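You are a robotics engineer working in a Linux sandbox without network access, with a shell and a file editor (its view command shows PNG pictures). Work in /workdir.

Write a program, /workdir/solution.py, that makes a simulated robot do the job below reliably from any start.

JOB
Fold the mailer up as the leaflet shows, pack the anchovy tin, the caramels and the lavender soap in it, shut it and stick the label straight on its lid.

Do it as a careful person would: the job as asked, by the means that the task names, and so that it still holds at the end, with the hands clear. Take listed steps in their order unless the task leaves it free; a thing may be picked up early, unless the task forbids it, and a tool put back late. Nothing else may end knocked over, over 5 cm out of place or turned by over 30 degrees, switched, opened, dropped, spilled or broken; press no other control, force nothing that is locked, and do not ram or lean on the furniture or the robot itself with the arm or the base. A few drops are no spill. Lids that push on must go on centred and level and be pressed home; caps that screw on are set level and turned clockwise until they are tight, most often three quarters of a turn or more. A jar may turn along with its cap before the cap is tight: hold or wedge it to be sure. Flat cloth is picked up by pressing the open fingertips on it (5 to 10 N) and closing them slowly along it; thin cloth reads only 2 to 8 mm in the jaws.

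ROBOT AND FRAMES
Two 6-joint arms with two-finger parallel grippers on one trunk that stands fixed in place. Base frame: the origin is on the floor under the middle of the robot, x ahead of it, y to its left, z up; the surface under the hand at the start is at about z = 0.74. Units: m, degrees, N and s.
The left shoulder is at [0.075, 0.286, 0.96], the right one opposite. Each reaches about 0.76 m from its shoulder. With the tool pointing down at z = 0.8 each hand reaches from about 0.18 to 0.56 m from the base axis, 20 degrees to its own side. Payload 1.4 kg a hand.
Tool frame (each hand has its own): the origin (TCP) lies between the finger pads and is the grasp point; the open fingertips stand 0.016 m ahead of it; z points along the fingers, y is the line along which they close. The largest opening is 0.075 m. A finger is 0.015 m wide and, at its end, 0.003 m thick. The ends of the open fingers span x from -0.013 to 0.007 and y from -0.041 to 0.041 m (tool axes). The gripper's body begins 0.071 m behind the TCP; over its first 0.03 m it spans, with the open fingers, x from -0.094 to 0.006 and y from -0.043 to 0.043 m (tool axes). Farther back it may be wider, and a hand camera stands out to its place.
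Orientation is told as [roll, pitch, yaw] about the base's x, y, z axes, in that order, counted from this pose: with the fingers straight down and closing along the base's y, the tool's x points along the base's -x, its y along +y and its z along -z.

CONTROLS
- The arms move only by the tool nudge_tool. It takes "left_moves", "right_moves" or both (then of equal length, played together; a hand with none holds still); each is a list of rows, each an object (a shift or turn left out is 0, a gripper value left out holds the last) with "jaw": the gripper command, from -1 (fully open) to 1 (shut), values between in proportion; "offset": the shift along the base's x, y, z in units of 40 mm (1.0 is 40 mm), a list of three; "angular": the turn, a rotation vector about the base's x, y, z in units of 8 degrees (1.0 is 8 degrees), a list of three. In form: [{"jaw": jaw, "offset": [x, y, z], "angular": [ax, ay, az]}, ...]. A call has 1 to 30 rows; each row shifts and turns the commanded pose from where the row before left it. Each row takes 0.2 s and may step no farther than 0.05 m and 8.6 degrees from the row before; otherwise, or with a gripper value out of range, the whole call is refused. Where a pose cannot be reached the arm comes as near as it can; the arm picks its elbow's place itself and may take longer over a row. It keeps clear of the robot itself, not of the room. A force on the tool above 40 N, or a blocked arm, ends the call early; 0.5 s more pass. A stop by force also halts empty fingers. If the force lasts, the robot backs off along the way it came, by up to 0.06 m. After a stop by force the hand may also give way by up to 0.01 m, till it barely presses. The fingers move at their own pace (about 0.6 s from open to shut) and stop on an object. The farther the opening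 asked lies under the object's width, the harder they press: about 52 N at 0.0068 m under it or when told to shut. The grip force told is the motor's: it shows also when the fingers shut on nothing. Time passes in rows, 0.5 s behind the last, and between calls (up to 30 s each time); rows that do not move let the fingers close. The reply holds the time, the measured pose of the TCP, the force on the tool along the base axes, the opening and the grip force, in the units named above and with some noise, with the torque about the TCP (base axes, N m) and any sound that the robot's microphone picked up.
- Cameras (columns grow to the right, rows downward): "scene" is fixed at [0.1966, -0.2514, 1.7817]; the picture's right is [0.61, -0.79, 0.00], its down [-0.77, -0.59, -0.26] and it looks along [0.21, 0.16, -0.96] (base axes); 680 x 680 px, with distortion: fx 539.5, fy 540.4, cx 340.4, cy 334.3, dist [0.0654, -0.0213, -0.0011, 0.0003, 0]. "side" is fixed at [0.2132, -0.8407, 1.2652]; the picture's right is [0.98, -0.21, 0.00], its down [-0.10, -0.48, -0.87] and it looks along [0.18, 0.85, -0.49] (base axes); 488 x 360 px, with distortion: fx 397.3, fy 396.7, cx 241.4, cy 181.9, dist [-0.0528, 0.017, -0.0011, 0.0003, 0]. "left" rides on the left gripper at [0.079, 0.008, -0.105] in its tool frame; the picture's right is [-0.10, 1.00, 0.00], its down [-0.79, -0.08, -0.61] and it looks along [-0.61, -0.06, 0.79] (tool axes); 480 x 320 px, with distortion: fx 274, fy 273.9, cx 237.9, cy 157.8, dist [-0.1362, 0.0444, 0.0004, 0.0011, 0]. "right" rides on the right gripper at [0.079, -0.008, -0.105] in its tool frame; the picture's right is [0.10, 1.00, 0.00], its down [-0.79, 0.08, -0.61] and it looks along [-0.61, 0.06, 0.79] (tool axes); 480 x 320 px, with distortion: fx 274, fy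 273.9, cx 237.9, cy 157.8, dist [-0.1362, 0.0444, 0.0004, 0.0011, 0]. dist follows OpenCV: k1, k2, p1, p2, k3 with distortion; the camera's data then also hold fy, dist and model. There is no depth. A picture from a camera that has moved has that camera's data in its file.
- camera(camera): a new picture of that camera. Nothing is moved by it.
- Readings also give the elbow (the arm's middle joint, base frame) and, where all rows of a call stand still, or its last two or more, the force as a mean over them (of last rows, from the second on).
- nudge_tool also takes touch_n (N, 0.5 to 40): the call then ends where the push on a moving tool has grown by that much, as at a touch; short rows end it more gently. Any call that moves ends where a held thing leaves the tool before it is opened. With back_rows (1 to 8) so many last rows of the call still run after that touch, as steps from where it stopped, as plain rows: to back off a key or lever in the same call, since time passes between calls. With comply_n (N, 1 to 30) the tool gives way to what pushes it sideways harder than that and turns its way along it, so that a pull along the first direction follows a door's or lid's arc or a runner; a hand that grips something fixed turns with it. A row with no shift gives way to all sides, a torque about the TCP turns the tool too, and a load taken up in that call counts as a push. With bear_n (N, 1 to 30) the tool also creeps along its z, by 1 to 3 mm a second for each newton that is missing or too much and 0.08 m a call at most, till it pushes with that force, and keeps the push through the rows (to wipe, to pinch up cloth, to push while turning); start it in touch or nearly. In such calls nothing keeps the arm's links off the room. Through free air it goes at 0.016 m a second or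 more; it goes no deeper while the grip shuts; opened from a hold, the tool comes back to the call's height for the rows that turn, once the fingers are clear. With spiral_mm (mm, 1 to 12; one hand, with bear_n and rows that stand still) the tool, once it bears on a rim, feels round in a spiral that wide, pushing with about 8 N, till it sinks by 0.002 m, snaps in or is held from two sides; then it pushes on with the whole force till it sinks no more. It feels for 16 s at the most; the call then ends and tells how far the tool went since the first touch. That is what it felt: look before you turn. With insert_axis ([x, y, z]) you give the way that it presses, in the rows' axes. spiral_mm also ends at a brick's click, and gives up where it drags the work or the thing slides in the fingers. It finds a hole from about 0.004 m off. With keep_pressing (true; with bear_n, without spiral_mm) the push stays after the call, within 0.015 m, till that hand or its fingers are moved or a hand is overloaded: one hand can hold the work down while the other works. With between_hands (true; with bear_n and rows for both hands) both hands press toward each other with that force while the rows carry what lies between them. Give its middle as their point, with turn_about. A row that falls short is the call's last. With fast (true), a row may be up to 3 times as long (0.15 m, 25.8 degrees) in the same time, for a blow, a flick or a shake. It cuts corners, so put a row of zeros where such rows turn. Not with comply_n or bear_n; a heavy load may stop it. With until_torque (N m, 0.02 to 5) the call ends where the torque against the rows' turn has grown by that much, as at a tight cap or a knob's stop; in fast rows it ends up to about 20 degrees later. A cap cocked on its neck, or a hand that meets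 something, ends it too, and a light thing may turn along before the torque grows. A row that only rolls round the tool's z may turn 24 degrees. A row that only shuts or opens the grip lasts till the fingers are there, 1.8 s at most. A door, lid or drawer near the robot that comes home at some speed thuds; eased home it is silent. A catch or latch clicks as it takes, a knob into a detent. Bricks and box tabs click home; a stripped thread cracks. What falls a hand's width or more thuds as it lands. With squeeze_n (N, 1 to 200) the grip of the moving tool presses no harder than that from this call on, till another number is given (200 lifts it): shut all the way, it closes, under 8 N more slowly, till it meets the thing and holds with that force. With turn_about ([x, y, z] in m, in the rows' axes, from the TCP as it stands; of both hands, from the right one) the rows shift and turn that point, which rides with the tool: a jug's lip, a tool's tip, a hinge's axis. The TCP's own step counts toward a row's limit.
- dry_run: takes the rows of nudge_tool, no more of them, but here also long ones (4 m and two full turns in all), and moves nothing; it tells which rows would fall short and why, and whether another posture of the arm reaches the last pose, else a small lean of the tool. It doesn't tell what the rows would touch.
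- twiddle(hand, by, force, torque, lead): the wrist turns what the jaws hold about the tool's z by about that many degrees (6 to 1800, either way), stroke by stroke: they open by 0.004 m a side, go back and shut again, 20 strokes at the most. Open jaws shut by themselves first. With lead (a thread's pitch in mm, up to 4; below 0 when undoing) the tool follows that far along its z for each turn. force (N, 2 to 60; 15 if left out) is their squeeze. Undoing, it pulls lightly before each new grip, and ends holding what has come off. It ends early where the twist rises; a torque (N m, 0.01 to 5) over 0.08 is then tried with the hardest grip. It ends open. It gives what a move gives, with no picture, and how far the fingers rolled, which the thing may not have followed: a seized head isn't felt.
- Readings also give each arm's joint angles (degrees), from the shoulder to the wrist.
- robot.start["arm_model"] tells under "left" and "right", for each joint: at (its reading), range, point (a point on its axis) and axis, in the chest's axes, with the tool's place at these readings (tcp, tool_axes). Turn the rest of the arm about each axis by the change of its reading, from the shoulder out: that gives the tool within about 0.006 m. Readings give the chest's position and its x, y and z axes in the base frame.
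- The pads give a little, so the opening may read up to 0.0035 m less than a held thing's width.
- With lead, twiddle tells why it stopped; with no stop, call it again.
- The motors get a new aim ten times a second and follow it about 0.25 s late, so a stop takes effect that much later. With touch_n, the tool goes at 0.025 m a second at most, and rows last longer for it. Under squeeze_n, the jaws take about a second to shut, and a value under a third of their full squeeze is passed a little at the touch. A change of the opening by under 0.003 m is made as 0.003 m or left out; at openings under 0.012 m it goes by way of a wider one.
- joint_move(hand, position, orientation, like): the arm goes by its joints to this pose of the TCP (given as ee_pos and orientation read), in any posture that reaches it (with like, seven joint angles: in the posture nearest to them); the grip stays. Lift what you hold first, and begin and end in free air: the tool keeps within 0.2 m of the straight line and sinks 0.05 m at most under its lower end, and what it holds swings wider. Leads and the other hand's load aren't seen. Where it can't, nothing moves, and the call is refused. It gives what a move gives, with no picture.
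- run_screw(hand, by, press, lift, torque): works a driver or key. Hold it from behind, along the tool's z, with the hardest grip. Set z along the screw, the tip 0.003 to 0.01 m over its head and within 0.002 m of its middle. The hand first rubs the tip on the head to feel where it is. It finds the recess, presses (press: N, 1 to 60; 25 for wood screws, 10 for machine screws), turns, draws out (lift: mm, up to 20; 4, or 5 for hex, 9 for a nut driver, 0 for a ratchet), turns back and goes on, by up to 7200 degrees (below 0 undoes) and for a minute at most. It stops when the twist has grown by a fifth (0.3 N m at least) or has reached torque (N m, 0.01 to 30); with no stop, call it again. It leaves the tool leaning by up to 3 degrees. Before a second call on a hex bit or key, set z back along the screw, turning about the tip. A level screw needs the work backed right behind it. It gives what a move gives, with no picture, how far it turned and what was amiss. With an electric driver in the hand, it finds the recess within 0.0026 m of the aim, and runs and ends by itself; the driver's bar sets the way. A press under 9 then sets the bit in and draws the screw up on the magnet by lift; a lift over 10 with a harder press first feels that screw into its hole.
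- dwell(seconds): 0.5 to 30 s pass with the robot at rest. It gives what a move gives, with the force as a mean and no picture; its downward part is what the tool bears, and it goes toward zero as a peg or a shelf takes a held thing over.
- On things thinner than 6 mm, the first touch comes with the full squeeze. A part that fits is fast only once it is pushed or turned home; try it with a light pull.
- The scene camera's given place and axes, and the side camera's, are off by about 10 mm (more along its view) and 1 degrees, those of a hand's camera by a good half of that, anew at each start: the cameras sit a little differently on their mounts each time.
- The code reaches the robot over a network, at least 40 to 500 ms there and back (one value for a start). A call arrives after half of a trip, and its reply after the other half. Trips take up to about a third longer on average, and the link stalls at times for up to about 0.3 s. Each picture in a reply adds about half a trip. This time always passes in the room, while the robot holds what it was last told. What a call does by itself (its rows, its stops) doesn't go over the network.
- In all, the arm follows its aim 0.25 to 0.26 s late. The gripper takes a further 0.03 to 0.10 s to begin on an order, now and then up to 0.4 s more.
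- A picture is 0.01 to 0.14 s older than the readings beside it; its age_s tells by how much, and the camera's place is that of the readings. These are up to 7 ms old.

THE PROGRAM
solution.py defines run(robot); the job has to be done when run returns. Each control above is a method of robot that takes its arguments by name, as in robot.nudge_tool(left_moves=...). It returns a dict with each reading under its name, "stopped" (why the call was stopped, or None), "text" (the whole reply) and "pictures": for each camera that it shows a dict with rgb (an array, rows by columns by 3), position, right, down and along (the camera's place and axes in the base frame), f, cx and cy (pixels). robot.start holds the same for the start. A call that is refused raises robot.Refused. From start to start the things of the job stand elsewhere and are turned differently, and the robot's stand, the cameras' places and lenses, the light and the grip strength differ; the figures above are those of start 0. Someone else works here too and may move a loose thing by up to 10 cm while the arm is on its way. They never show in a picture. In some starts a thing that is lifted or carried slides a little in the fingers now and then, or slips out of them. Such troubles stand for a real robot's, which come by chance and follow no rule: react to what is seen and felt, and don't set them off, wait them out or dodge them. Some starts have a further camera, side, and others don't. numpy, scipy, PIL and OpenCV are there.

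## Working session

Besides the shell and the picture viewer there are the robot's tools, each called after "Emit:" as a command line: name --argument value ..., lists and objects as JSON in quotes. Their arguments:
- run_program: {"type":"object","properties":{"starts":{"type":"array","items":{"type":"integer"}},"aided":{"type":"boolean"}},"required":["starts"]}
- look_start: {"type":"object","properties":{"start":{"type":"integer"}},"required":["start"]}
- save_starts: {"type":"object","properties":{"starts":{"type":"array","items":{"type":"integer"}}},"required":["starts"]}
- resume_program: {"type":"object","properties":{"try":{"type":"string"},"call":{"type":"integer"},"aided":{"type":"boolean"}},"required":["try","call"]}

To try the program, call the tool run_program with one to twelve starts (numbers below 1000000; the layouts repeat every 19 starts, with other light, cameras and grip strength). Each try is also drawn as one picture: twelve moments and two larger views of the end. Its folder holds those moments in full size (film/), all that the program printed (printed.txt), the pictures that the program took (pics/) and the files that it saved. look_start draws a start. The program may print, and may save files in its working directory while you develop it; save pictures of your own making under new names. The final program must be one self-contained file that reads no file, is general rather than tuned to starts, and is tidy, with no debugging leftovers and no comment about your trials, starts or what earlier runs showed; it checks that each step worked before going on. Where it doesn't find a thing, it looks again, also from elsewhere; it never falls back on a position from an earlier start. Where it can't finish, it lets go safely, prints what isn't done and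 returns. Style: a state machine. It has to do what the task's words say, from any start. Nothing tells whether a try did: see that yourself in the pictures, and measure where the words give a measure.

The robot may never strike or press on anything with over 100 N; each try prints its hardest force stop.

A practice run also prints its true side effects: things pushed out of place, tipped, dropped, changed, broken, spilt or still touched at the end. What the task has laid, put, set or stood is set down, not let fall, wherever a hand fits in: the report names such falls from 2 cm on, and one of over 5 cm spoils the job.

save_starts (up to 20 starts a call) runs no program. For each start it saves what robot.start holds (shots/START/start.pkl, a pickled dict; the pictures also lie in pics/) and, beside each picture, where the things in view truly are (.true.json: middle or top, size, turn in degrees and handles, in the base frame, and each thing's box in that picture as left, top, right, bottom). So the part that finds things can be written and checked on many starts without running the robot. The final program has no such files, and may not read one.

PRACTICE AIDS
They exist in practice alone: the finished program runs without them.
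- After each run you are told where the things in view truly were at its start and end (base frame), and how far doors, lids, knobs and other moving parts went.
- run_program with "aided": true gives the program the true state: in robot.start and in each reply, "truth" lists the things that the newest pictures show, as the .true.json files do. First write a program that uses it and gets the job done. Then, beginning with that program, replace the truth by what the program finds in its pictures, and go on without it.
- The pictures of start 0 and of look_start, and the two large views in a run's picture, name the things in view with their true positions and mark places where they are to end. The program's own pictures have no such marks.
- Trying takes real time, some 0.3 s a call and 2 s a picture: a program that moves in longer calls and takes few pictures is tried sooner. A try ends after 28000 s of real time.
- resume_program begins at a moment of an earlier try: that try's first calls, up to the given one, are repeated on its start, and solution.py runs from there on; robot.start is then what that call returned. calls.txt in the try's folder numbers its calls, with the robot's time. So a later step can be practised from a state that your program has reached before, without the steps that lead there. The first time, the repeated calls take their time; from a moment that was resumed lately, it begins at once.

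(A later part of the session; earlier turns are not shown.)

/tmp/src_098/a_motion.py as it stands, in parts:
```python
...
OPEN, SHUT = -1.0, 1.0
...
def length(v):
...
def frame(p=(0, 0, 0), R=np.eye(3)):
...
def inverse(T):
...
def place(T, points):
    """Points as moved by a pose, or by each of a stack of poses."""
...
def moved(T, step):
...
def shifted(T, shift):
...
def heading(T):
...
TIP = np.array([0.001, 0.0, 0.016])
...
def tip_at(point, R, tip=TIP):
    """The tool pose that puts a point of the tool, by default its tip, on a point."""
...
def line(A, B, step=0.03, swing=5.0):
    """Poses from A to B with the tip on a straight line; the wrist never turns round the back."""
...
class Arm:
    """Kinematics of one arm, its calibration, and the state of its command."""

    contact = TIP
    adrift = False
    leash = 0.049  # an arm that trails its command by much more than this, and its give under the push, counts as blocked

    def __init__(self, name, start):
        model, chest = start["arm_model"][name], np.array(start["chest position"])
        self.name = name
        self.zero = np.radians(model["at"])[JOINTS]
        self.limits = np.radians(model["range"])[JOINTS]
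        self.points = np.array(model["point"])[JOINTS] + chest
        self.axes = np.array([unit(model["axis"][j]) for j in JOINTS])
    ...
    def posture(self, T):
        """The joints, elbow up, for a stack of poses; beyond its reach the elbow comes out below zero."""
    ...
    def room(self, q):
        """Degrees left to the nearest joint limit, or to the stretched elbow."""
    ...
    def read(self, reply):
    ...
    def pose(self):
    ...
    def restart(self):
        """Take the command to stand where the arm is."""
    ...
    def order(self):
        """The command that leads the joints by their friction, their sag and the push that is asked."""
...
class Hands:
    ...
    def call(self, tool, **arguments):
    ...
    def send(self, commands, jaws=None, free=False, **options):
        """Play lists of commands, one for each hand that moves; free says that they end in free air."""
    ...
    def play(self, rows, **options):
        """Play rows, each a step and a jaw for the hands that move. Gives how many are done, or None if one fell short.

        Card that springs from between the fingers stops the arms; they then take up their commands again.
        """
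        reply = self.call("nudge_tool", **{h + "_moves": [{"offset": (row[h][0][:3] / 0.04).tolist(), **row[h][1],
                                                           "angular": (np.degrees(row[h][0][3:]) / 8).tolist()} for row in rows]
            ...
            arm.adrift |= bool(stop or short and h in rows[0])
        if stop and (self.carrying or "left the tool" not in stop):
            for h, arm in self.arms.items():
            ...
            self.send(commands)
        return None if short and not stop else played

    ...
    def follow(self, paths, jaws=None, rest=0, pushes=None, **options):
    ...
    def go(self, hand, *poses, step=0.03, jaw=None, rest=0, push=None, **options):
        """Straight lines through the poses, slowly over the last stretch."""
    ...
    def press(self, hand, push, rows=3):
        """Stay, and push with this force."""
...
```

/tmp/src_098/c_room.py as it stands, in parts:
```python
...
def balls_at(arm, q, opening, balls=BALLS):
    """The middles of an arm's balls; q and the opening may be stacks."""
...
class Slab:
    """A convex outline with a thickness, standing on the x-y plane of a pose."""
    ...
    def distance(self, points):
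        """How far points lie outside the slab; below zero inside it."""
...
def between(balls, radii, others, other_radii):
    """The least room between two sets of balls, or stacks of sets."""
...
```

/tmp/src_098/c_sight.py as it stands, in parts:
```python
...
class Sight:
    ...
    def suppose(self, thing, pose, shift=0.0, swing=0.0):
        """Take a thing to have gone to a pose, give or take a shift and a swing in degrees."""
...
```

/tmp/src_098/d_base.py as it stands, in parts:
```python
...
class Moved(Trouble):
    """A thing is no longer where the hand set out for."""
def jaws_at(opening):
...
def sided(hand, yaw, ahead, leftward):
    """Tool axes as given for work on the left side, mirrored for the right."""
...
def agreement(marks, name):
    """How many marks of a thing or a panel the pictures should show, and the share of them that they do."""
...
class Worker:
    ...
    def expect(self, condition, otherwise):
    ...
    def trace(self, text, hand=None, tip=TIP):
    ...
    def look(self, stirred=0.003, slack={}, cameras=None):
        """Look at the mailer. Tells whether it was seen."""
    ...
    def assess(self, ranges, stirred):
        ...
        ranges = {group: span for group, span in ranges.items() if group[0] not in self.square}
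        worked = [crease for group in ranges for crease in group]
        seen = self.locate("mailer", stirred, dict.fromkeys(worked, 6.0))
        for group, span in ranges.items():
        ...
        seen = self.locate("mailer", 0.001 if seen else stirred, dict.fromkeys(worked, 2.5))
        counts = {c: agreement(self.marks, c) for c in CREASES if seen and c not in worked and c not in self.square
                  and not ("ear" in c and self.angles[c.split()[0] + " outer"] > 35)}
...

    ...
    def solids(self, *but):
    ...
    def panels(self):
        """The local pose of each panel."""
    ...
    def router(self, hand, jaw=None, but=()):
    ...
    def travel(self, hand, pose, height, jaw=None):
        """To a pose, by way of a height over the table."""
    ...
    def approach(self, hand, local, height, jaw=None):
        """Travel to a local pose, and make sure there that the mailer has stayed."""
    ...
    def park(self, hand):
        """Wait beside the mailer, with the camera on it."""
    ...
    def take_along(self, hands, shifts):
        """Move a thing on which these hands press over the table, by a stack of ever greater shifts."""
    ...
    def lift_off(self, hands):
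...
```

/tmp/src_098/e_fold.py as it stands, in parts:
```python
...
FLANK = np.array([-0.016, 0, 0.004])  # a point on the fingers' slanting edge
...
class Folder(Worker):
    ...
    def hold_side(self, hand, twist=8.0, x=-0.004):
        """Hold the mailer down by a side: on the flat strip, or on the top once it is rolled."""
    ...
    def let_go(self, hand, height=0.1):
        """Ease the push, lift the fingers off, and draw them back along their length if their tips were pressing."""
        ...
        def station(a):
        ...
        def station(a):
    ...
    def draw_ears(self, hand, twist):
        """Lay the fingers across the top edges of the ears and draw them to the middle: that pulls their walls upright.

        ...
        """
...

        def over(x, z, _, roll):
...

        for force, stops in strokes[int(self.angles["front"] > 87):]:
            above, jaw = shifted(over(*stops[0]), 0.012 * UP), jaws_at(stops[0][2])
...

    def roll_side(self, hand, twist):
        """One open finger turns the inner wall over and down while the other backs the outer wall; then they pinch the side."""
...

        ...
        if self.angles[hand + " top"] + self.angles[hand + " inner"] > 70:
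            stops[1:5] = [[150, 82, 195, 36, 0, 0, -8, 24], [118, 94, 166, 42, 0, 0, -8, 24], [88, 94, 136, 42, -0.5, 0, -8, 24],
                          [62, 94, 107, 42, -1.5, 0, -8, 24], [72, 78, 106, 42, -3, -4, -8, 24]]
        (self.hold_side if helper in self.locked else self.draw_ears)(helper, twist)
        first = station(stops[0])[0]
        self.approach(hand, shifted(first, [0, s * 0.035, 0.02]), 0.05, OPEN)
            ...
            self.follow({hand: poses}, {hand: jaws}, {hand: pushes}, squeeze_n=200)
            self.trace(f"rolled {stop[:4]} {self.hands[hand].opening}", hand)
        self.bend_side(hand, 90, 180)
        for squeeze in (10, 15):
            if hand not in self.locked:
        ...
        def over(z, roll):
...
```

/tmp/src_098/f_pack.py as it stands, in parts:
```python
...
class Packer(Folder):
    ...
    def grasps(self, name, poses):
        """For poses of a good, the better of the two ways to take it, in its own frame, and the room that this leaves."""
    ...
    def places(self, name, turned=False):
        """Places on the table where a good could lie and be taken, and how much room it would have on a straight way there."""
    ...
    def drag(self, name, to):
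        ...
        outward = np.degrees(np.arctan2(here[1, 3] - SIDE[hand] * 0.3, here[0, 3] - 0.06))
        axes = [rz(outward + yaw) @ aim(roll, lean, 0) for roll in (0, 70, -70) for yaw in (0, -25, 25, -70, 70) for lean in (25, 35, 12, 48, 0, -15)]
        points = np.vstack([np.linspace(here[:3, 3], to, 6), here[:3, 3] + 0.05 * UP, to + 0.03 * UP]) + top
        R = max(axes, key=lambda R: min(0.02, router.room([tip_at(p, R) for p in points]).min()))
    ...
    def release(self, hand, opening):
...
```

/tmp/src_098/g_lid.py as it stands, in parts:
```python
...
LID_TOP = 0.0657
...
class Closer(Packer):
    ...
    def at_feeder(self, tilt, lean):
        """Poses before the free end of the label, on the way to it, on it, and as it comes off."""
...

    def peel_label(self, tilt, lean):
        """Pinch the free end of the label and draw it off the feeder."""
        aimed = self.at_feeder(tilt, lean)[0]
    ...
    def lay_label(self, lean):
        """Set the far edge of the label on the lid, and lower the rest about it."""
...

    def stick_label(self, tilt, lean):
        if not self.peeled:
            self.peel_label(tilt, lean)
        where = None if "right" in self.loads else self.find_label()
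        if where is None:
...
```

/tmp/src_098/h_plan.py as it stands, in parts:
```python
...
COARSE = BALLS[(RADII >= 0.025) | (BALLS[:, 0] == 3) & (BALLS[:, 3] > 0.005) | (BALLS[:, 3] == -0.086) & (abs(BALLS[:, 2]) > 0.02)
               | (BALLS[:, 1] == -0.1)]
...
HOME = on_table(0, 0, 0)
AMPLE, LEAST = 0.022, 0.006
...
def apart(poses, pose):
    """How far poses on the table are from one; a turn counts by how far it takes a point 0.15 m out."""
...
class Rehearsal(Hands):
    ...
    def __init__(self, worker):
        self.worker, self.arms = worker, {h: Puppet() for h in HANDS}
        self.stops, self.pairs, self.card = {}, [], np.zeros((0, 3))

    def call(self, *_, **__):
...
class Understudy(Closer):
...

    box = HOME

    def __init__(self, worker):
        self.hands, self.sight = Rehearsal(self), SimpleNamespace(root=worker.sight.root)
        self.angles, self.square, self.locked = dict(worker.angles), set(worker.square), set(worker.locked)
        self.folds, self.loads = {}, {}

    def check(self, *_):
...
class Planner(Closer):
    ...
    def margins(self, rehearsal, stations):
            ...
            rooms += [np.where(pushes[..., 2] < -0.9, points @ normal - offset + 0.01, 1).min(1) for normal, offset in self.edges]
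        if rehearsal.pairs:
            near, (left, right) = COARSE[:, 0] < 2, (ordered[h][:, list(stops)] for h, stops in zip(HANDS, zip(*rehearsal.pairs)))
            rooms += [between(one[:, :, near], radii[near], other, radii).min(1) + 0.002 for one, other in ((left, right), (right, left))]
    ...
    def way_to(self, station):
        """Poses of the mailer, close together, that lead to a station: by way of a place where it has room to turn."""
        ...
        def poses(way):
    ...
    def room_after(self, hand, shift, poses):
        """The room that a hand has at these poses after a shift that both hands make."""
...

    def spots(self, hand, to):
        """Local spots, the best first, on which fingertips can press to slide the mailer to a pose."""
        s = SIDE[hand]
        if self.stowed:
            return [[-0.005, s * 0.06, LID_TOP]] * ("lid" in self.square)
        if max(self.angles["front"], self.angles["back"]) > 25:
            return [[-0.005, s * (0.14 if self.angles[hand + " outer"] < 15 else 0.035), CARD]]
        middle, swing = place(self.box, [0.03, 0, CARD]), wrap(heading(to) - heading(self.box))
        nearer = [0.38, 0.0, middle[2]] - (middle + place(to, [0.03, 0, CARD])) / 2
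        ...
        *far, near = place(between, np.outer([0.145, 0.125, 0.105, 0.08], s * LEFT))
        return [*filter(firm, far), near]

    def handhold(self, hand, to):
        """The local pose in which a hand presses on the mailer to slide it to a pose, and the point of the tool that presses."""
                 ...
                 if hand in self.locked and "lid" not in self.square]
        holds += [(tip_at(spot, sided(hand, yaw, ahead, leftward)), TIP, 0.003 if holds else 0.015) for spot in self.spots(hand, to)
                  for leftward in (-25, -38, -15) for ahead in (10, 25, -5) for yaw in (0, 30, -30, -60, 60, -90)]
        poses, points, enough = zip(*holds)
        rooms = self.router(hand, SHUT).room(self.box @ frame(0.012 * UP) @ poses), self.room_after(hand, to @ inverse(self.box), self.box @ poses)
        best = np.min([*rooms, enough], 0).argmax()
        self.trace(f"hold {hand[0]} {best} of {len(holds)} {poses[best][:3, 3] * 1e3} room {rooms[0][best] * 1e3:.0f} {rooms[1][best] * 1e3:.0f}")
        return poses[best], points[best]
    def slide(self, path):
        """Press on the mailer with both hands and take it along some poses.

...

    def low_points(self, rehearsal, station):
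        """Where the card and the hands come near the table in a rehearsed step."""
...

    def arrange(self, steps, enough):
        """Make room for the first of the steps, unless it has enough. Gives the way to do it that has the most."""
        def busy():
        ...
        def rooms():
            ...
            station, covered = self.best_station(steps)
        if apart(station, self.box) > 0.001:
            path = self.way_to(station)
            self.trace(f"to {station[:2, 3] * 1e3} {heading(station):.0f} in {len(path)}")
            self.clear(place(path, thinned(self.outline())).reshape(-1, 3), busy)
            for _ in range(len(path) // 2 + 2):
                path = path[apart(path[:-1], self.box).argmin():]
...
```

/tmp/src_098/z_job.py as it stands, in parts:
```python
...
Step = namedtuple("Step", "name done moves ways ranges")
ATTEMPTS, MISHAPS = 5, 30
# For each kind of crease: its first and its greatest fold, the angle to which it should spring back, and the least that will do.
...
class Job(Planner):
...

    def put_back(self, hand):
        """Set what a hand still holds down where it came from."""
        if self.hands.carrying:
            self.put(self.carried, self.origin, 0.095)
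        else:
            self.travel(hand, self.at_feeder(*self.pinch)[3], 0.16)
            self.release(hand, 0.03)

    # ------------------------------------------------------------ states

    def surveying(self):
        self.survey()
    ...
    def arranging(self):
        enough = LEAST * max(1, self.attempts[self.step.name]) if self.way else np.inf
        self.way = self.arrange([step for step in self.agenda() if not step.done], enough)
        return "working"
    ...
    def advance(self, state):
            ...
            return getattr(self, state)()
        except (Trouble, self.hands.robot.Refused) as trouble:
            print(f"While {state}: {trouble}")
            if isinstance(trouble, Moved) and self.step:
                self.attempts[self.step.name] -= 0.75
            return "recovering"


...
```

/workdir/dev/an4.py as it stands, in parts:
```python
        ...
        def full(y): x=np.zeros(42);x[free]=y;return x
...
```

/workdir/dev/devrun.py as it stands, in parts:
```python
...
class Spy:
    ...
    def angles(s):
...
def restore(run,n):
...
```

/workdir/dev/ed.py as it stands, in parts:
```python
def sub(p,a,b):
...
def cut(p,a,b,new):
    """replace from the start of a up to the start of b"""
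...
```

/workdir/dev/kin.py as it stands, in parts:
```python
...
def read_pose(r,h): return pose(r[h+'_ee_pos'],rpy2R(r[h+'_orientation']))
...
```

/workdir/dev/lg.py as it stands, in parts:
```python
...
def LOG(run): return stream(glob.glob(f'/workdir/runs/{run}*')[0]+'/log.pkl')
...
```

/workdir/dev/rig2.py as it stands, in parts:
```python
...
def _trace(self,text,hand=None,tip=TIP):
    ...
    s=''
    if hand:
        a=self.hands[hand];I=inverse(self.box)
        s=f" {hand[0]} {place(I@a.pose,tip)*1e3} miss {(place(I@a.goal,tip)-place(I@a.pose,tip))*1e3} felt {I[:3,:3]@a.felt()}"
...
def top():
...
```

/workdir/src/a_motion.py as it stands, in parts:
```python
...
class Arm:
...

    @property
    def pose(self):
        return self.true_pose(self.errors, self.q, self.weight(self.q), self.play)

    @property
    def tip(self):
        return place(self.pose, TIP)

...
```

```bash
cd /workdir/dev; cat > /tmp/e1.py <<'P'
from ed import *
cut('e_fold.py','''        for force, stops in strokes[int(self.angles["front"] > 87):]:''','''    def roll_side''','''        self.approach(hand, shifted(over(*strokes[0][1][0]), 0.012 * UP), 0.10, SHUT)
        self.hands[hand].contact, self.holder = FLANK, hand
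        for force, stops in strokes[int(self.angles["front"] > 87):]:
            self.go(hand, shifted(over(*stops[0]), 0.012 * UP), step=0.01, jaw=jaws_at(stops[0][2]), rest=2, free=True)
            self.go(hand, over(*stops[0]), step=0.004, push=-2 * UP)
            self.press(hand, -0.7 * force * UP)
            for last, stop in zip(stops, stops[1:]):
                path = np.linspace(last, stop, 11 if last is stops[0] else 3)[1:]
                self.follow({hand: [over(*k) for k in path]}, {hand: jaws_at(path[:, 2])}, {hand: -force * UP}, rest=2)
                self.trace("drawn", hand, FLANK)
            if stops is strokes[0][1]:
                self.go(hand, shifted(over(*stops[-1]), 0.012 * UP), step=0.004)
        self.hands.call("dwell", seconds=25)
        self.angles.update(front=87.0, back=86.0)
        self.let_go(hand)

''')
cut('e_fold.py','''            stops[1:5] = [[150, 82, 195''','''        first = station(stops[0])[0]''','''            stops[1:7] = [[150, 82, 183, 46, 0, 0, -8, 24], [112, 82, 141, 50, -0.3, 0, -8, 24], [92, 80, 115, 54, -1, 0, -8, 24],
                          [83, 78, 103, 56, -1.5, -0.5, -8, 24], [81, 68, 102, 50, -1, -3, -8, 24], [78, 58, 102, 44, -1, -6, -8, 26]]
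        if helper not in self.locked:
            self.draw_ears(helper, twist)
        self.hold_side(helper, twist)
''')
sub('e_fold.py','''            self.trace(f"rolled {stop[:4]} {self.hands[hand].opening}", hand)
''','''            self.trace(f"rolled {stop[:4]} {self.hands[hand].opening}", hand)
            self.expect(length(place(self.hands[hand].goal, TIP) - self.hands[hand].tip) < 0.02, f"the {hand} strip has caught on something")
''')
# blocked under a push: go on with less lead
cut('a_motion.py','''        if stop and (self.carrying or "left the tool" not in stop):''','''        return None if short''','''        strained = [arm for h, arm in self.arms.items() if f"({h} hand): the arm was blocked" in (stop or "")
                    and played == len(rows) and length(arm.push) > 4 and arm.leash > 0.033]
        if stop and not strained and (self.carrying or "left the tool" not in stop):
            for arm in self.arms.values():
                arm.restart()
            raise (Overload if "passed its limit" in stop else Trouble)(stop)
        if stop:
            for arm in strained:
                arm.leash -= 0.005
                arm.command = arm.order()
            commands = {h: [arm.command] * 2 for h, arm in self.arms.items()}
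            for arm in self.arms.values():
                arm.command = arm.read_pose.copy()
            self.send(commands)
''')
sub('a_motion.py','''        Card that springs from between the fingers stops the arms; they then take up their commands again.
''','''        Card that springs from between the fingers stops the arms, and so does a push that takes too long a lead;
        they then take up their commands again.
''')
sub('a_motion.py','leash = 0.049','leash = 0.048')
# creases are kept as they were if the mailer isn't seen
sub('d_base.py','''        worked = [crease for group in ranges for crease in group]
''','''        worked, before = [crease for group in ranges for crease in group], dict(self.angles)
''')
sub('d_base.py','''        counts = {c: agreement(self.marks, c) for c in CREASES if seen and c not in worked''','''        if not seen:
            self.angles.update(before)
        counts = {c: agreement(self.marks, c) for c in CREASES if seen and c not in worked''')
P
python /tmp/e1.py; sed -n '/def draw_ears/,/def roll_side/p' ../src/e_fold.py; cat smoke.py | head -40
```

```text
    def draw_ears(self, hand, twist):
        """Lay the fingers across the top edges of the ears and draw them to the middle: that pulls their walls upright.

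        Walls that lean out put their ears in the way of the sides.
        """
        s, R = SIDE[hand], rz(-SIDE[hand] * twist) @ sided(hand, 90, 0, -46)
        # For each stroke: the push, and its stops as the place ahead and up, the opening and the roll toward the back.
        strokes = [(8, [(-0.046, 0.063, 0.0, 0), (-0.029, 0.059, 0.0, 0)]),
                   (18, [(0.006, 0.065, 0.074, 2), (0.001, 0.058, 0.046, 5), (0.001, 0.057, 0.046, -2)])]

        def over(x, z, _, roll):
            return tip_at([x, s * 0.101, z], ry(roll) @ R, FLANK)

        for force, stops in strokes[int(self.angles["front"] > 87):]:
            above, jaw = shifted(over(*stops[0]), 0.012 * UP), jaws_at(stops[0][2])
            if self.hands[hand].contact is FLANK:
                self.go(hand, frame(0.012 * UP) @ inverse(self.box) @ self.hands[hand].goal, step=0.004)
                self.go(hand, above, step=0.01, jaw=jaw, rest=2, free=True)
            else:
                self.approach(hand, above, 0.10, jaw)
            self.hands[hand].contact, self.holder = FLANK, hand
            self.go(hand, over(*stops[0]), step=0.004, push=-2 * UP)
            self.press(hand, -0.7 * force * UP)
            for last, stop in zip(stops, stops[1:]):
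                path = np.linspace(last, stop, 11 if last is stops[0] else 3)[1:]
                self.follow({hand: [over(*k) for k in path]}, {hand: jaws_at(path[:, 2])}, {hand: -force * UP}, rest=2)
                self.trace("drawn", hand, FLANK)
        self.angles.update(front=89.0, back=88.0)

    def roll_side(self, hand, twist):
"""Rehearse every step from an early snapshot: catches slips of the pen"""
import sys;sys.path.insert(0,'/workdir/dev')
from rig2 import *
n=min(int(f.split('_')[-1][:-4]) for f in glob.glob('/workdir/runs/077_start5/ctx_*.pkl'))
w,tr=restore('077_start5',n);w.__class__=top()
w.hands.robot=types.SimpleNamespace(start={"pictures":{}},n=0)
for k,v in top()(w.hands).__dict__.items(): w.__dict__.setdefault(k,v)
steps=w.agenda()
for s,ways in zip(steps,w.rehearsals(steps)): print(s.name,[round(w.margins(x,on_table(.385,0,0)[None])[0]*1e3) for x in ways],end='; ')
print()Traceback (most recent call last):
  File "/tmp/e1.py", line 1, in <module>
    from ed import *
ModuleNotFoundError: No module named 'ed'
```

```bash
cd /workdir/dev; sed -i 's/and played == len(rows) and length/and played == len(rows) < 30 and length/' /tmp/e1.py; PYTHONPATH=. python /tmp/e1.py; cat > /tmp/t4.py <<'P'
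import sys;sys.path.insert(0,'/workdir/dev')
from rig2 import *
w,tr=restore('098_start4',58);w.__class__=top();w.views=[]
name='anchovy tin';hand='left';top_=0.018*UP
here=w.sight.pose(name);router=w.router(hand,SHUT,but=[name]);print(here[:3,3],heading(here),w.edges)
res=[]
for off in (0,-0.03,0.03):
  p=place(here,[off,0,0])+top_
  for yaw in range(-180,180,20):
    for ahead in range(-45,50,15):
      for left in range(-45,50,15):
        R=aim(yaw,ahead,left);r=router.room([tip_at(p,R),tip_at(p+0.03*UP,R),tip_at(p+0.06*UP,R)])
        res.append((r.min(),off,yaw,ahead,left,r))
res.sort(key=lambda r:-r[0])
for off in (0,-0.03,0.03):
  for r in [r for r in res if r[1]==off][:6]: print(r[1:5],r[5]*1e3)
P
python /tmp/t4.py
```

```text
[0.2 0.5 0.7] 152.03237826334848 [(array([-0.,  1.,  0.]), np.float64(-0.666))]
(0, 100, -45, 15) [42.5 35.2 35.1]
(0, 80, -45, 15) [43.7 34.8 35. ]
(0, 80, -45, 30) [37.5 34.4 34.6]
(0, 60, -45, 15) [35.  34.2 34.4]
(0, -80, -30, 15) [41.3 34.  34.2]
(0, 80, -30, -15) [41.2 33.9 34.1]
(-0.03, 100, -30, 0) [49.6 59.5 52.3]
(-0.03, 60, -30, 15) [49.4 59.3 59.5]
(-0.03, 80, -30, 0) [49.2 60.3 52.1]
(-0.03, 80, -30, 15) [49.2 60.  60.2]
(-0.03, -80, -30, 0) [49.2 52.6 52.5]
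(-0.03, 100, -30, 15) [48.7 60.  60.2]
(0.03, -80, -45, 15) [20.7  8.9  9.1]
(0.03, 100, -45, 15) [19.6  8.7  8.9]
(0.03, -80, -45, 0) [22.6  8.7  8.9]
(0.03, 100, -45, 30) [17.1  8.6  8.7]
(0.03, 80, -45, 0) [22.5  8.6  8.8]
(0.03, -80, -45, -15) [19.5  8.3  8.5]
```

```bash
cd /workdir/dev; cat > /tmp/e2.py <<'P'
from ed import *
sub('f_pack.py','''        axes = [rz(outward + yaw) @ aim(roll, lean, 0) for roll in (0, 70, -70) for yaw in (0, -25, 25, -70, 70) for lean in (25, 35, 12, 48, 0, -15)]
''','''        axes = [rz(outward + yaw) @ aim(roll, lean, 0) for roll in (0, 70, -70) for yaw in (0, -25, 25, -50, 50, -70, 70)
                for lean in (25, 35, 12, 48, 0, -15, -30, -42)]
''')
sub('h_plan.py','''        rooms = self.router(hand, SHUT).room(self.box @ frame(0.012 * UP) @ poses), self.room_after(hand, to @ inverse(self.box), self.box @ poses)
        best = np.min([*rooms, enough], 0).argmax()
''','''        rooms = [self.router(hand, SHUT).room(self.box @ frame(height * UP) @ poses) for height in (0.012, 0.04)]
        rooms += [self.room_after(hand, to @ inverse(self.box), self.box @ poses)]
        best = np.min([*rooms, enough], 0).argmax()
''')
sub('h_plan.py','''room {rooms[0][best] * 1e3:.0f} {rooms[1][best] * 1e3:.0f}")''','''room {np.array(rooms)[:, best] * 1e3}")''')
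P
PYTHONPATH=. python /tmp/e2.py; python /tmp/t13.py 2>&1 | cut -c1-250; cat dry2.py
```

```text
station for 2 steps
25 [(array([404.,  95.]), 126), (array([394.,  89.]), 109), (array([383.,  87.]), 93), (array([371.,  88.]), 76), (array([361.,  92.]), 60), (array([352., 100.]), 43), (array([345., 109.]), 27), (array([352., 100.]), 16), (array([380.,  50.]), 16)]
hold l 3 of 216 [128.9 -14.7  17.5] room [45.6 67.1 33.6]
hold r 36 of 108 [-106.4   58.3   18.2] room [  1.7 -13.1  18.8]
[125.9 -18.   -0.7] [65.9 14.4 22.8] [ 0.4 -0.   0.7] [0.3 0.2 0.7]
0.012 slack [1.7] robot 150.10393154501782 other [54.1] slabs [215, 28, 341, 367, 156] [[ 37.8  72.3  40.   82.9  79.  -89.6]]
0.02 slack [-2.2] robot 151.65380323039997 other [47.9] slabs [219, 35, 343, 370, 156] [[ 37.8  71.8  39.2  84.2  79.1 -89.6]]
0.035 slack [-10.2] robot 153.81884556739055 other [37.1] slabs [227, 49, 349, 375, 158] [[ 37.8  71.   37.3  86.9  79.1 -89.7]]
0.05 slack [-19.3] robot 154.79418047835856 other [27.8] slabs [235, 64, 355, 381, 161] [[ 37.7  70.6  34.7  89.9  79.1 -89.7]]
[(array([ 1., -0.,  0.]), np.float64(0.219)), (array([0., 1., 0.]), np.float64(-0.609)), (array([-0., -1., -0.]), np.float64(-0.777))] [array([-0.1,  0.1,  0. ]), array([-0.1,  0.1,  0. ])] {'front': np.float64(0.05106996771512442), 'back': np.float6
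"""Dry run: a perfect fake robot, no pictures; finds logic and routing errors."""
from rig2 import *
class Fake:
    class Refused(Exception): pass
    def __init__(s,w,start): s.w=w;s.start=start;s.n=0;s.t=0
    def __getattr__(s,name):
        def f(**kw):
            s.n+=1;return {'stopped':None,'text':''}
        return f
def fake(w,start):
    hs=w.hands;hs.robot=Fake(w,start)
    def send(commands,jaws=None,free=False,**o):
        hs.robot.n+=1
        for h,c in commands.items():
            a=hs[h];a.q=a.goal_q.copy();a.play*=0;a.command=c[-1]
            j=(jaws or {}).get(h)
            if j is not None: a.opening=(1-np.atleast_1d(j)[-1])*0.0375
        hs.heard='click'
    hs.send=send;w.look=lambda *a,**k:True;w.check=lambda *a,**k:True;w.take_views=lambda *a,**k:None;w.locate=lambda *a,**k:True;w.holding=lambda n:True;w.find_label=lambda:LABEL_PLACE if w.dry_laid else None;w.dry_laid=False;lay=w.lay_label;w.lay_label=lambda l:(lay(l),setattr(w,'dry_laid',True));w.check_lid=lambda:0;w.fit=lambda *a:(0,0,[])
def why(r,T):
    q=r.arm.posture(T[None]);b=balls_at(r.arm,q,r.opening)[0];o={'joint':(r.arm.room(q-r.arm.errors[:6])[0]-2.5)*0.003,'robot':(off_robot(r.arm,b)-RADII).min()-0.008,'other':between(b,RADII,r.other,RADII)-0.008}
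    for i,s in enumerate(r.slabs): o[f'slab{i}']=(s.distance(b)-RADII).min()
    print('why',{k:round(v*1e3) for k,v in o.items() if v<0.03},np.degrees(q))
_route=Router.route
def route(self,goal,margin=0.02):
    try: return _route(self,goal,margin)
    except Trouble: why(self,self.arm.goal);why(self,goal);raise
Router.route=route
def layout(s):
    w=pickle.load(open('/workdir/dev/w19.pkl','rb'))[s];st=pickle.load(open(f'/workdir/shots/{s}/start.pkl','rb'));w.hands.robot=Fake(w,st)
    for k,v in Job(w.hands).__dict__.items(): w.__dict__.setdefault(k,v)
    w.stowed={}
    fake(w,st);w.trace=lambda *a,**k:None
    for h in sorted(HANDS, key=lambda h: -SIDE[h] * w.hands[h].tip[1]): w.stand_aside(h)
    return w
if __name__=='__main__':
  for s in map(int,sys.argv[1:]):
    w=layout(s);t0=time.time();state='choosing';print(f'L{s}',w.box[:2,3]*1e3,round(heading(w.box)),end=': ')
    def tr(t,*a,**k):
        k=t.split()[0]
        if k=='rooms': w.rm=max(float(x) for x in t[7:-1].split())
        if k=='==' and 'label' in t: print(w.way,end='')
        if k=='==': print(w.step.moves.split('_')[-1][0]+('%.0f'%w.rm if w.rm<15 else ''),end=' ')
        if k=='to': print('<%s>'%t[3:],end=' ')
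        if k=='clearing': print('clr-'+t[9],end=' ')
        if k=='hold':
            r=min(map(int,t.split()[-2:]))
            print(t.split()[1]+t.split()[2]+('(%d)'%r if r<6 else ''),end=' ')
        if k=='dragged': print('drag',end=' ')
    w.trace=tr
    try:
        while state!='finishing': state=getattr(w,state)()
    except Trouble as e: print('TROUBLE',e,[f.name for f in traceback.extract_tb(e.__traceback__)][2:-3],end=' ')
    print('%d calls %.0fs'%(w.hands.robot.n,time.time()-t0),flush=True)
```

```bash
cd /workdir/dev; cat > /tmp/e3.py <<'P'
from ed import *
cut('h_plan.py','''    def spots(self, hand, to):''','''        middle, swing = ''','''    def spots(self, hand, to):
        """Local poses of spots, the best first, on which fingertips can press to slide the mailer to a pose."""
        s = SIDE[hand]
        if self.stowed:
            return [frame([-0.005, 0.0 if self.loads else s * 0.06, LID_TOP])] * ("lid" in self.square)
        if max(self.angles["front"], self.angles["back"]) > 25:
            return [frame([-0.005, s * (0.14 if self.angles[hand + " outer"] < 15 else 0.035), CARD])]
''')
sub('h_plan.py','''        return [*filter(firm, far), near]
''','''        return [frame(spot, between[:3, :3]) for spot in (*filter(firm, far), near)]
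''')
sub('h_plan.py','''(tip_at(spot, sided(hand, yaw, ahead, leftward)), TIP,''','''(spot @ tip_at([0, 0, 0], sided(hand, yaw, ahead, leftward)), TIP,''')
cut('h_plan.py','''        """Press on the mailer with both hands and take''','''    def low_points''','''        """Press on the mailer with the empty hands and take it along some poses.

        Fingertips slip on it, so go on till it is seen to be at the last, as far as the arms have room.
        """
        hands, holds, start, end = [h for h in HANDS if h not in self.loads], {}, self.box, path[-1]
        for hand in sorted(hands, key=lambda h: -SIDE[h] * self.hands[h].tip[1]):
            pose, self.hands[hand].contact = holds[hand] = self.handhold(hand, end)
            self.travel(hand, start @ shifted(pose, 0.015 * UP), 0.05 + pose[2, 3], SHUT)
        self.look(cameras=["scene", *HANDS])
        if apart(start, self.box) > 0.012:
            raise Moved("the mailer has moved")
        self.follow({h: line(shifted(pose, 0.015 * UP), pose, 0.005) for h, (pose, _) in holds.items()}, pushes=dict.fromkeys(hands, -4 * UP), rest=2)
        missing = np.inf
        for stroke in range(4):
            shifts = np.array([moved(A, gap(B, A) * k) for A, B in zip([self.box, *path], path) for k in (0.33, 0.67, 1)]) @ inverse(self.box)
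            rooms = np.array([min(self.room_after(h, shift, self.hands[h].goal[None])[0] for h in hands) for shift in shifts])
            shifts = shifts[np.logical_and.accumulate(rooms > (0.002 if stroke else min(rooms[0] - 0.004, 0.002)))]
            if len(shifts) < 2:
                break
            self.take_along(hands, shifts)
            self.sight.suppose("mailer", moved(self.box, gap(shifts[-1] @ self.box, self.box) * 0.8))
            seen = self.look(0.012, cameras=[c for c in self.sight.cameras if c not in hands])
            if not seen or not 0.0035 < apart(self.box, end) < missing - 0.001:
                break
            path, missing = [moved(self.box, gap(end, self.box) / 2), end], apart(self.box, end)
        self.lift_off(hands)
        self.expect(self.look(0.006), "the mailer can't be seen")

''')
# the hand at the feeder belongs to the label's step
sub('h_plan.py','''        self.stops, self.pairs, self.card = {}, [], np.zeros((0, 3))
''','''        self.stops, self.pairs, self.card, self.aside = {}, [], np.zeros((0, 3)), []
''')
sub('h_plan.py','''        self.folds, self.loads = {}, {}
''','''        self.folds, self.loads, self.peeling = {}, {}, worker.peeling
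''')
sub('h_plan.py','''    def stick_label(self, tilt, lean):
        self.lay_label(lean)
''','''    def stick_label(self, tilt, lean):
        self.hands.aside = self.peeling
        self.lay_label(lean)
''')
sub('h_plan.py','''        if rehearsal.pairs:
''','''        for pose in rehearsal.aside:
            balls = balls_at(self.hands["right"], self.hands["right"].posture(pose), 0.03, COARSE)
            rooms += [between(place(shifts, rehearsal.card), np.zeros(len(rehearsal.card)), balls, radii) - 0.012]
        if rehearsal.pairs:
''')
sub('g_lid.py','''    def peel_label(self, tilt, lean):
''','''    @property
    def peeling(self):
        """The poses at the feeder that are yet to come."""
        return [] if self.peeled else self.at_feeder(*self.pinch)[:3]

    def peel_label(self, tilt, lean):
''')
sub('h_plan.py','''    box = HOME

    def __init__''','''    box, peeling = HOME, []

    def __init__''')
# loads
cut('z_job.py','''    def put_back(self, hand):''','''    # ------------------------------------------------------------ states''','')
sub('h_plan.py','''    def arrange(self, steps, enough):
''','''    def put_back(self, hand):
        """Set what a hand still holds down where it came from."""
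        if self.hands.carrying:
            self.put(self.carried, self.origin, 0.095)
            self.park(hand)
        else:
            self.travel(hand, self.at_feeder(*self.pinch)[3], 0.16)
            self.release(hand, 0.03)

    def arrange(self, steps, enough):
''')
sub('h_plan.py','''        if apart(station, self.box) > 0.001:
            path = self.way_to(station)
''','''        if apart(station, self.box) > 0.001:
            if self.hands.carrying:
                self.put_back(GOODS[self.carried]["hand"])
            path = self.way_to(station)
''')
sub('z_job.py','''        enough = LEAST * max(1, self.attempts[self.step.name]) if self.way else np.inf
''','''        attempts = self.attempts[self.step.name]
        enough = np.inf if self.way is None else LEAST * (attempts - 1.5 if self.loads else max(1, attempts))
''')
P
PYTHONPATH=. python /tmp/e3.py; python /tmp/t13.py 2>&1 | head -5| cut -c1-250; grep -n "self.way\b" ../src/*.py
```

```text
station for 2 steps
25 [(array([404.,  95.]), 126), (array([394.,  89.]), 109), (array([383.,  87.]), 93), (array([371.,  88.]), 76), (array([361.,  92.]), 60), (array([352., 100.]), 43), (array([345., 109.]), 27), (array([352., 100.]), 16), (array([380.,  50.]), 16)]
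hold l 0 of 216 [138.1 -21.3  17.2] room [34.6 37.6 34.2]
hold r 0 of 108 [-110.4   66.3   17.2] room [31.6 53.1 24. ]
[16.5  2.5 26.8] [ 16.5  16.7 -21.1] [ 0.4 -0.   0.7] [0.3 0.2 0.7]
../src/z_job.py:18:        self.step, self.way, self.attempts, self.mishaps, self.surveyed = None, None, Counter(), 0, False
../src/z_job.py:95:        enough = np.inf if self.way is None else LEAST * (attempts - 1.5 if self.loads else max(1, attempts))
../src/z_job.py:96:        self.way = self.arrange([step for step in self.agenda() if not step.done], enough)
../src/z_job.py:100:        self.trace(f"== {self.step.name} {self.way}")
../src/z_job.py:101:        getattr(self, self.step.moves)(*self.way)
../src/z_job.py:108:        if self.step.moves == "roll_side" and self.attempts[self.step.name] > 1 and self.angles[self.way[0] + " outer"] > 82:
../src/z_job.py:109:            self.lock(self.way[0])
```

```bash
cd /workdir/dev; cat > /tmp/e4.py <<'P'
from ed import *
sub('z_job.py','ATTEMPTS, MISHAPS = 5, 30','ATTEMPTS, MISHAPS = 7, 30')
sub('z_job.py','''        except (Trouble, self.hands.robot.Refused) as trouble:
            print(f"While {state}: {trouble}")
            if isinstance(trouble, Moved) and self.step:
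                self.attempts[self.step.name] -= 0.75
            return "recovering"
''','''        except Exception as trouble:
            print(f"While {state}: {trouble}")
            self.trace("caught")
            if self.step and (isinstance(trouble, Moved) or state == "arranging"):
                self.attempts[self.step.name] -= 0.75 if isinstance(trouble, Moved) else 0.5
            return None if state == "finishing" else "recovering"
''')
P
PYTHONPATH=. python /tmp/e4.py; python - <<'P'
s=open('/workdir/dev/rig2.py').read()
s=s.replace("    s=''\n    if hand:","    s=''\n    if text=='caught':\n        if not isinstance(sys.exc_info()[1],Trouble): traceback.print_exc(file=sys.stdout)\n        return\n    if hand:")
open('/workdir/dev/rig2.py','w').write(s)
s=open('/workdir/dev/dry2.py').read()
s=s.replace("r=min(map(int,t.split()[-2:]))","r=min(map(float,t.split('room [')[1][:-1].split()))")
open('/workdir/dev/dry2.py','w').write(s)
P
python smoke.py; nproc; cat all19.sh; python - <<'P'
import sys;sys.path.insert(0,'/workdir/dev')
from lg import *
for s in (7,1,18,3,12,16):
  L=LOG(f'098_start{s}');last={}
  for l in L:
    for t in l['r'].get('truth',[]):
        if t['name'] in('label','leaflet','label feeder') or 'feeder' in t['name']:
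            v=np.r_[np.array(t['centre'])*1e3,t['yaw']];o=last.get(t['name'])
            if o is None or abs(v-o).max()>2.5:
                if t['name']!='label' or v[2]<810 and l['n']<len(L)-100: print(s,l['n'],t['name'],v.round())
                last[t['name']]=v
P
```

```text
crease the front and back walls [8, 8]; raise the back wall [51, 33]; stand the back wall up [56, 42]; stand the front wall up [36, 28]; fold the right front ear in [34]; fold the left front ear in [31]; fold the right back ear in [33]; fold the left back ear in [39]; raise the right side [40]; roll the right side in [41, 41]; raise the left side [62]; roll the left side in [42, 42]; pack the anchovy tin [60]; pack the caramels [60]; pack the lavender soap [62]; draw the goods off the walls [62]; fold the right wing in [44]; fold the left wing in [54]; crease the tuck flap [28]; shut the lid [15]; stick the label on [27]; 
2
export OMP_NUM_THREADS=1 OPENBLAS_NUM_THREADS=1; cd /workdir/dev; (python dry2.py 0 1 2 3 4 5 6 7 8 9 > /tmp/a.txt 2>&1 &  python dry2.py 10 11 12 13 14 15 16 17 18 > /tmp/b.txt 2>&1; wait); cat /tmp/a.txt /tmp/b.txt
7 1 label feeder [ 465. -202.  777.  -64.]
7 87 leaflet [779. 132. 873. -86.]
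7 998 label feeder [ 459. -217.  777.  -76.]
1 1 label feeder [ 438. -251.  777.  -75.]
1 1271 leaflet [826. 175. 873. -91.]
18 1 label feeder [ 438. -251.  777.  -75.]
18 1271 leaflet [826. 175. 873. -91.]
3 8 label feeder [ 554. -385.  777. -102.]
3 1219 leaflet [758. -46. 873. -94.]
12 435 label feeder [ 698. -284.  777. -121.]
12 1036 leaflet [877. 100. 873. -91.]
16 45 label feeder [ 626. -239.  777.  -77.]
16 1210 leaflet [832.  57. 873. -93.]
```

```bash
cd /workdir/dev; (bash all19.sh > /tmp/all19.txt 2>&1 &) ; awk '/\[8[5-9][0-9]\]|\[9[0-9][0-9]\]|\[100[0-9]\]/' ../runs/098_start7/trace.txt | grep -v "locate\|search\|rolled\|pressed\|pinched" | cut -c1-170 | head -70; python - <<'P'
import sys;sys.path.insert(0,'/workdir/dev')
from lg import *
L=LOG('098_start7');last=None
for l in L:
    for t in l['r'].get('truth',[]):
        if 'feeder' in t['name']:
            v=np.r_[np.array(t['centre'])*1e3,t['yaw']].round()
            if l['n']>850 and l['n']<1010: print(l['n'],v,end=';') if last is None or l['n']-last>12 else 0; last=l['n'] if last is None or l['n']-last>12 else last
P
```

```text
  [851] room l 72
  [854] room r 84
  [855] rooms [18. 22.]
  [855] == roll the left side in ('left', 15)
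  [856] room r 1
  [860] SEE mailer  360 99 y3.2 err -8 -2 -0.8 LT=13(5) LI=14(22) 0.2s
  [863] room l 15
  [866] SEE mailer  361 99 y3.2 err -7 -2 -0.8 LT=13(5) LI=14(22) 0.3s
   [881] >> heard: click, click
  [893] room l 72
  [895] room r 83
  [900] SEE mailer  362 100 y2.4 err -7 -2 -0.6 LFE=90(90) LO=90(90) LT=90(94) LI=90(86) 0.3s
  [900] SEE mailer  362 99 y2.4 err -7 -3 -0.6 LI=90(86) 0.3s
  [900] rooms [22.]
  [900] == pack the anchovy tin ('anchovy tin',)
  [904] SEE anchovy tin  375 528 y27.0 err -4 -5 -1.0 0.2s
  [905] room l 27
  [908] SEE anchovy tin  376 528 y27.2 err -3 -5 -0.8 0.1s
  [911] gripped 0.0478 l [ 29.6 427.    6.3] miss [-0.5 -0.3 -0.3] felt [-0.4 -0.1  0.2]
  [913] room l 5
  [917] SEE mailer  361 100 y2.2 err -8 -2 -0.8 LI=90(86) 0.3s
  [918] room l 5
  [923] set 0.0478 l [ 0.4 50.6 12.5] miss [ 0.6 -2.6  0.3] felt [-0.2 -0.4 -0.7]
  [930] SEE anchovy tin  362 149 y1.7 err -6 -3 -0.3 0.1s
  [932] room l 72
  [937] SEE mailer  362 99 y2.5 err -7 -2 -0.5 LI=90(86) 0.3s
  [937] SEE mailer  362 99 y2.5 err -7 -2 -0.5 LI=90(86) 0.3s
  [937] rooms [22.]
  [937] == pack the caramels ('caramels',)
  [941] SEE caramels  595 374 y113.7 err -5 -5 -0.3 0.2s
  [942] room l 21
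  [945] SEE caramels  595 374 y113.6 err -5 -5 -0.4 0.1s
  [948] lags [-0.  -0.9]
  [948] dragged l [197.  243.9  21.1] miss [-0.1 -0.9 -0.4] felt [-1.9 -1.  -3.9]
  [956] SEE caramels  551 351 y113.6 err -5 -5 -0.4 0.1s
  [957] room l 20
  [960] SEE caramels  550 350 y114.0 err -6 -6 -0.0 0.1s
  [962] gripped 0.0413 l [196.5 244.2   3.8] miss [1.6 1.  2.2] felt [-0.7  0.2  1. ]
  [964] room l 8
  [968] SEE mailer  362 100 y2.5 err -7 -1 -0.5 LI=90(86) 0.2s
  [969] room l 8
  [973] set 0.0413 l [-1.5 -1.5  7.3] miss [ 2.5 -2.5  1.5] felt [-0.3 -0.  -0.3]
  [980] SEE caramels  363 97 y2.2 err -6 -2 0.2 0.1s
  [982] room l 72
  [987] SEE mailer  362 100 y2.6 err -7 -2 -0.4 LI=90(86) 0.4s
  [987] SEE mailer  362 100 y2.6 err -7 -2 -0.4 LI=90(86) 0.4s
  [987] rooms [22.]
  [987] == pack the lavender soap ('lavender soap',)
  [991] SEE lavender soap  605 -126 y86.0 err -9 -3 -0.0 0.1s
  [992] room r 14
  [995] SEE lavender soap  606 -126 y86.0 err -8 -3 0.0 0.1s
  [999] lags [13.6  7.4]
  [1000] lags [ 1.6 -5.5]
  [1001] lags [ 5.3 10.6]
  [1002] dragged r [ 108.4 -501.8    8.4] miss [ 2.3 -8.3  8.8] felt [-0.4  0.  -0.2]
855 [ 465. -202.  777.  -64.];896 [ 465. -202.  777.  -64.];909 [ 465. -202.  777.  -64.];933 [ 465. -202.  777.  -64.];946 [ 465. -202.  777.  -64.];959 [ 465. -202.  777.  -64.];983 [ 465. -202.  777.  -64.];996 [ 465. -202.  777.  -64.];1009 [ 459. -217.  777.  -76.];
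```

```bash
cd /workdir/dev; awk '/\[100[2-9]\]|\[10[1-7][0-9]\]/' ../runs/098_start7/trace.txt | grep -v "locate\|search\|rolled\|pressed\|pinched" | cut -c1-170 | head -30; ls ../runs/098_start7/ctx* | tr '\n' ' ' | sed 's/[^ ]*ctx_//g'; cat > /tmp/t7.py <<'P'
import sys;sys.path.insert(0,'/workdir/dev')
from rig2 import *
w,tr=restore('098_start7',987);w.__class__=top();w.views=[]
name='lavender soap';here=w.sight.pose(name)
print(here[:3,3],heading(here),w.grasps(name,here[None])[1])
img=np.full((900,900,3),255,np.uint8)
def px(p): return tuple(np.int32([450-p[1]*1000*0.8,800-p[0]*1000*0.8]).tolist())
poses,room=w.places(name)
for T,r in zip(poses,room): cv2.circle(img,px(T[:3,3]),4,(0,200,0) if r>0 else (0,0,255),-1)
P=np.array([[x,y,TABLE+0.01] for x in np.arange(0.1,0.9,0.004) for y in np.arange(-.55,.55,.004)])
for s in w.solids()+[Slab(w.box @ T, PANELS[panel][3], CARD) for panel, T in w.panels().items()]:
    for p in P[s.distance(P)<0.002]: cv2.circle(img,px(p),2,(90,90,90),-1)
cv2.imwrite('/tmp/v.png',img)
P
python /tmp/t7.py
```

```text
  [1002] dragged r [ 108.4 -501.8    8.4] miss [ 2.3 -8.3  8.8] felt [-0.4  0.  -0.2]
  [1010] SEE lavender soap UNSEEN 500 -400 y86.0 err -90 -211 -0.0 0.5s
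  [1018] SEE lavender soap  581 -191 y86.0 err -9 -2 -0.0 0.8s
  [1019] room r 6
  [1022] SEE lavender soap  581 -190 y85.7 err -9 -1 -0.3 0.1s
  [1025] lags [-3.   3.3]
  [1026] lags [-2.3  0.6]
  [1026] dragged r [ 137.4 -532.6   19.1] miss [-2.2  0.7 -1.1] felt [-1.3  1.8 -5.4]
  [1034] SEE lavender soap  529 -427 y85.6 err -10 -1 -0.4 0.0s
  [1035] room r 22
  [1038] SEE lavender soap  528 -427 y85.6 err -11 -1 -0.4 0.1s
  [1040] gripped 0.0396 r [ 143.1 -531.5    3.8] miss [0.1 0.5 2.2] felt [-0.4  0.3  0.6]
  [1042] room r 9
  [1046] SEE mailer  362 100 y2.6 err -7 -2 -0.4 LI=90(86) 0.2s
  [1047] room r 8
  [1052] set 0.0396 r [  0.4 -53.7  12.1] miss [0.6 1.7 0.1] felt [-0.2 -0.1 -1.6]
  [1059] SEE lavender soap  366 48 y2.3 err -9 -0 -0.7 0.1s
  [1060] room l 72
  [1063] room r 85
  [1068] SEE mailer  362 100 y2.5 err -7 -2 -0.5 LI=90(86) 0.6s
  [1068] SEE mailer  362 100 y2.5 err -7 -2 -0.5 LI=90(86) 0.6s
  [1068] rooms [22.]
  [1068] == draw the goods off the walls ()
  [1072] SEE anchovy tin  351 162 y0.3 err -17 8 -0.7 0.9s
  [1073] room l 21
  [1076] SEE anchovy tin  351 162 y0.2 err -17 8 -0.8 0.3s
  [1079] lags [-5.   7.8]
103.pkl 1068.pkl 1136.pkl 1180.pkl 1224.pkl 1285.pkl 1316.pkl 1479.pkl 1543.pkl 237.pkl 274.pkl 361.pkl 403.pkl 446.pkl 489.pkl 569.pkl 58.pkl 641.pkl 689.pkl 744.pkl 779.pkl 828.pkl 900.pkl 937.pkl 987.pkl [ 0.6 -0.1  0.7] 85.9242557733095 [-0.2]
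```

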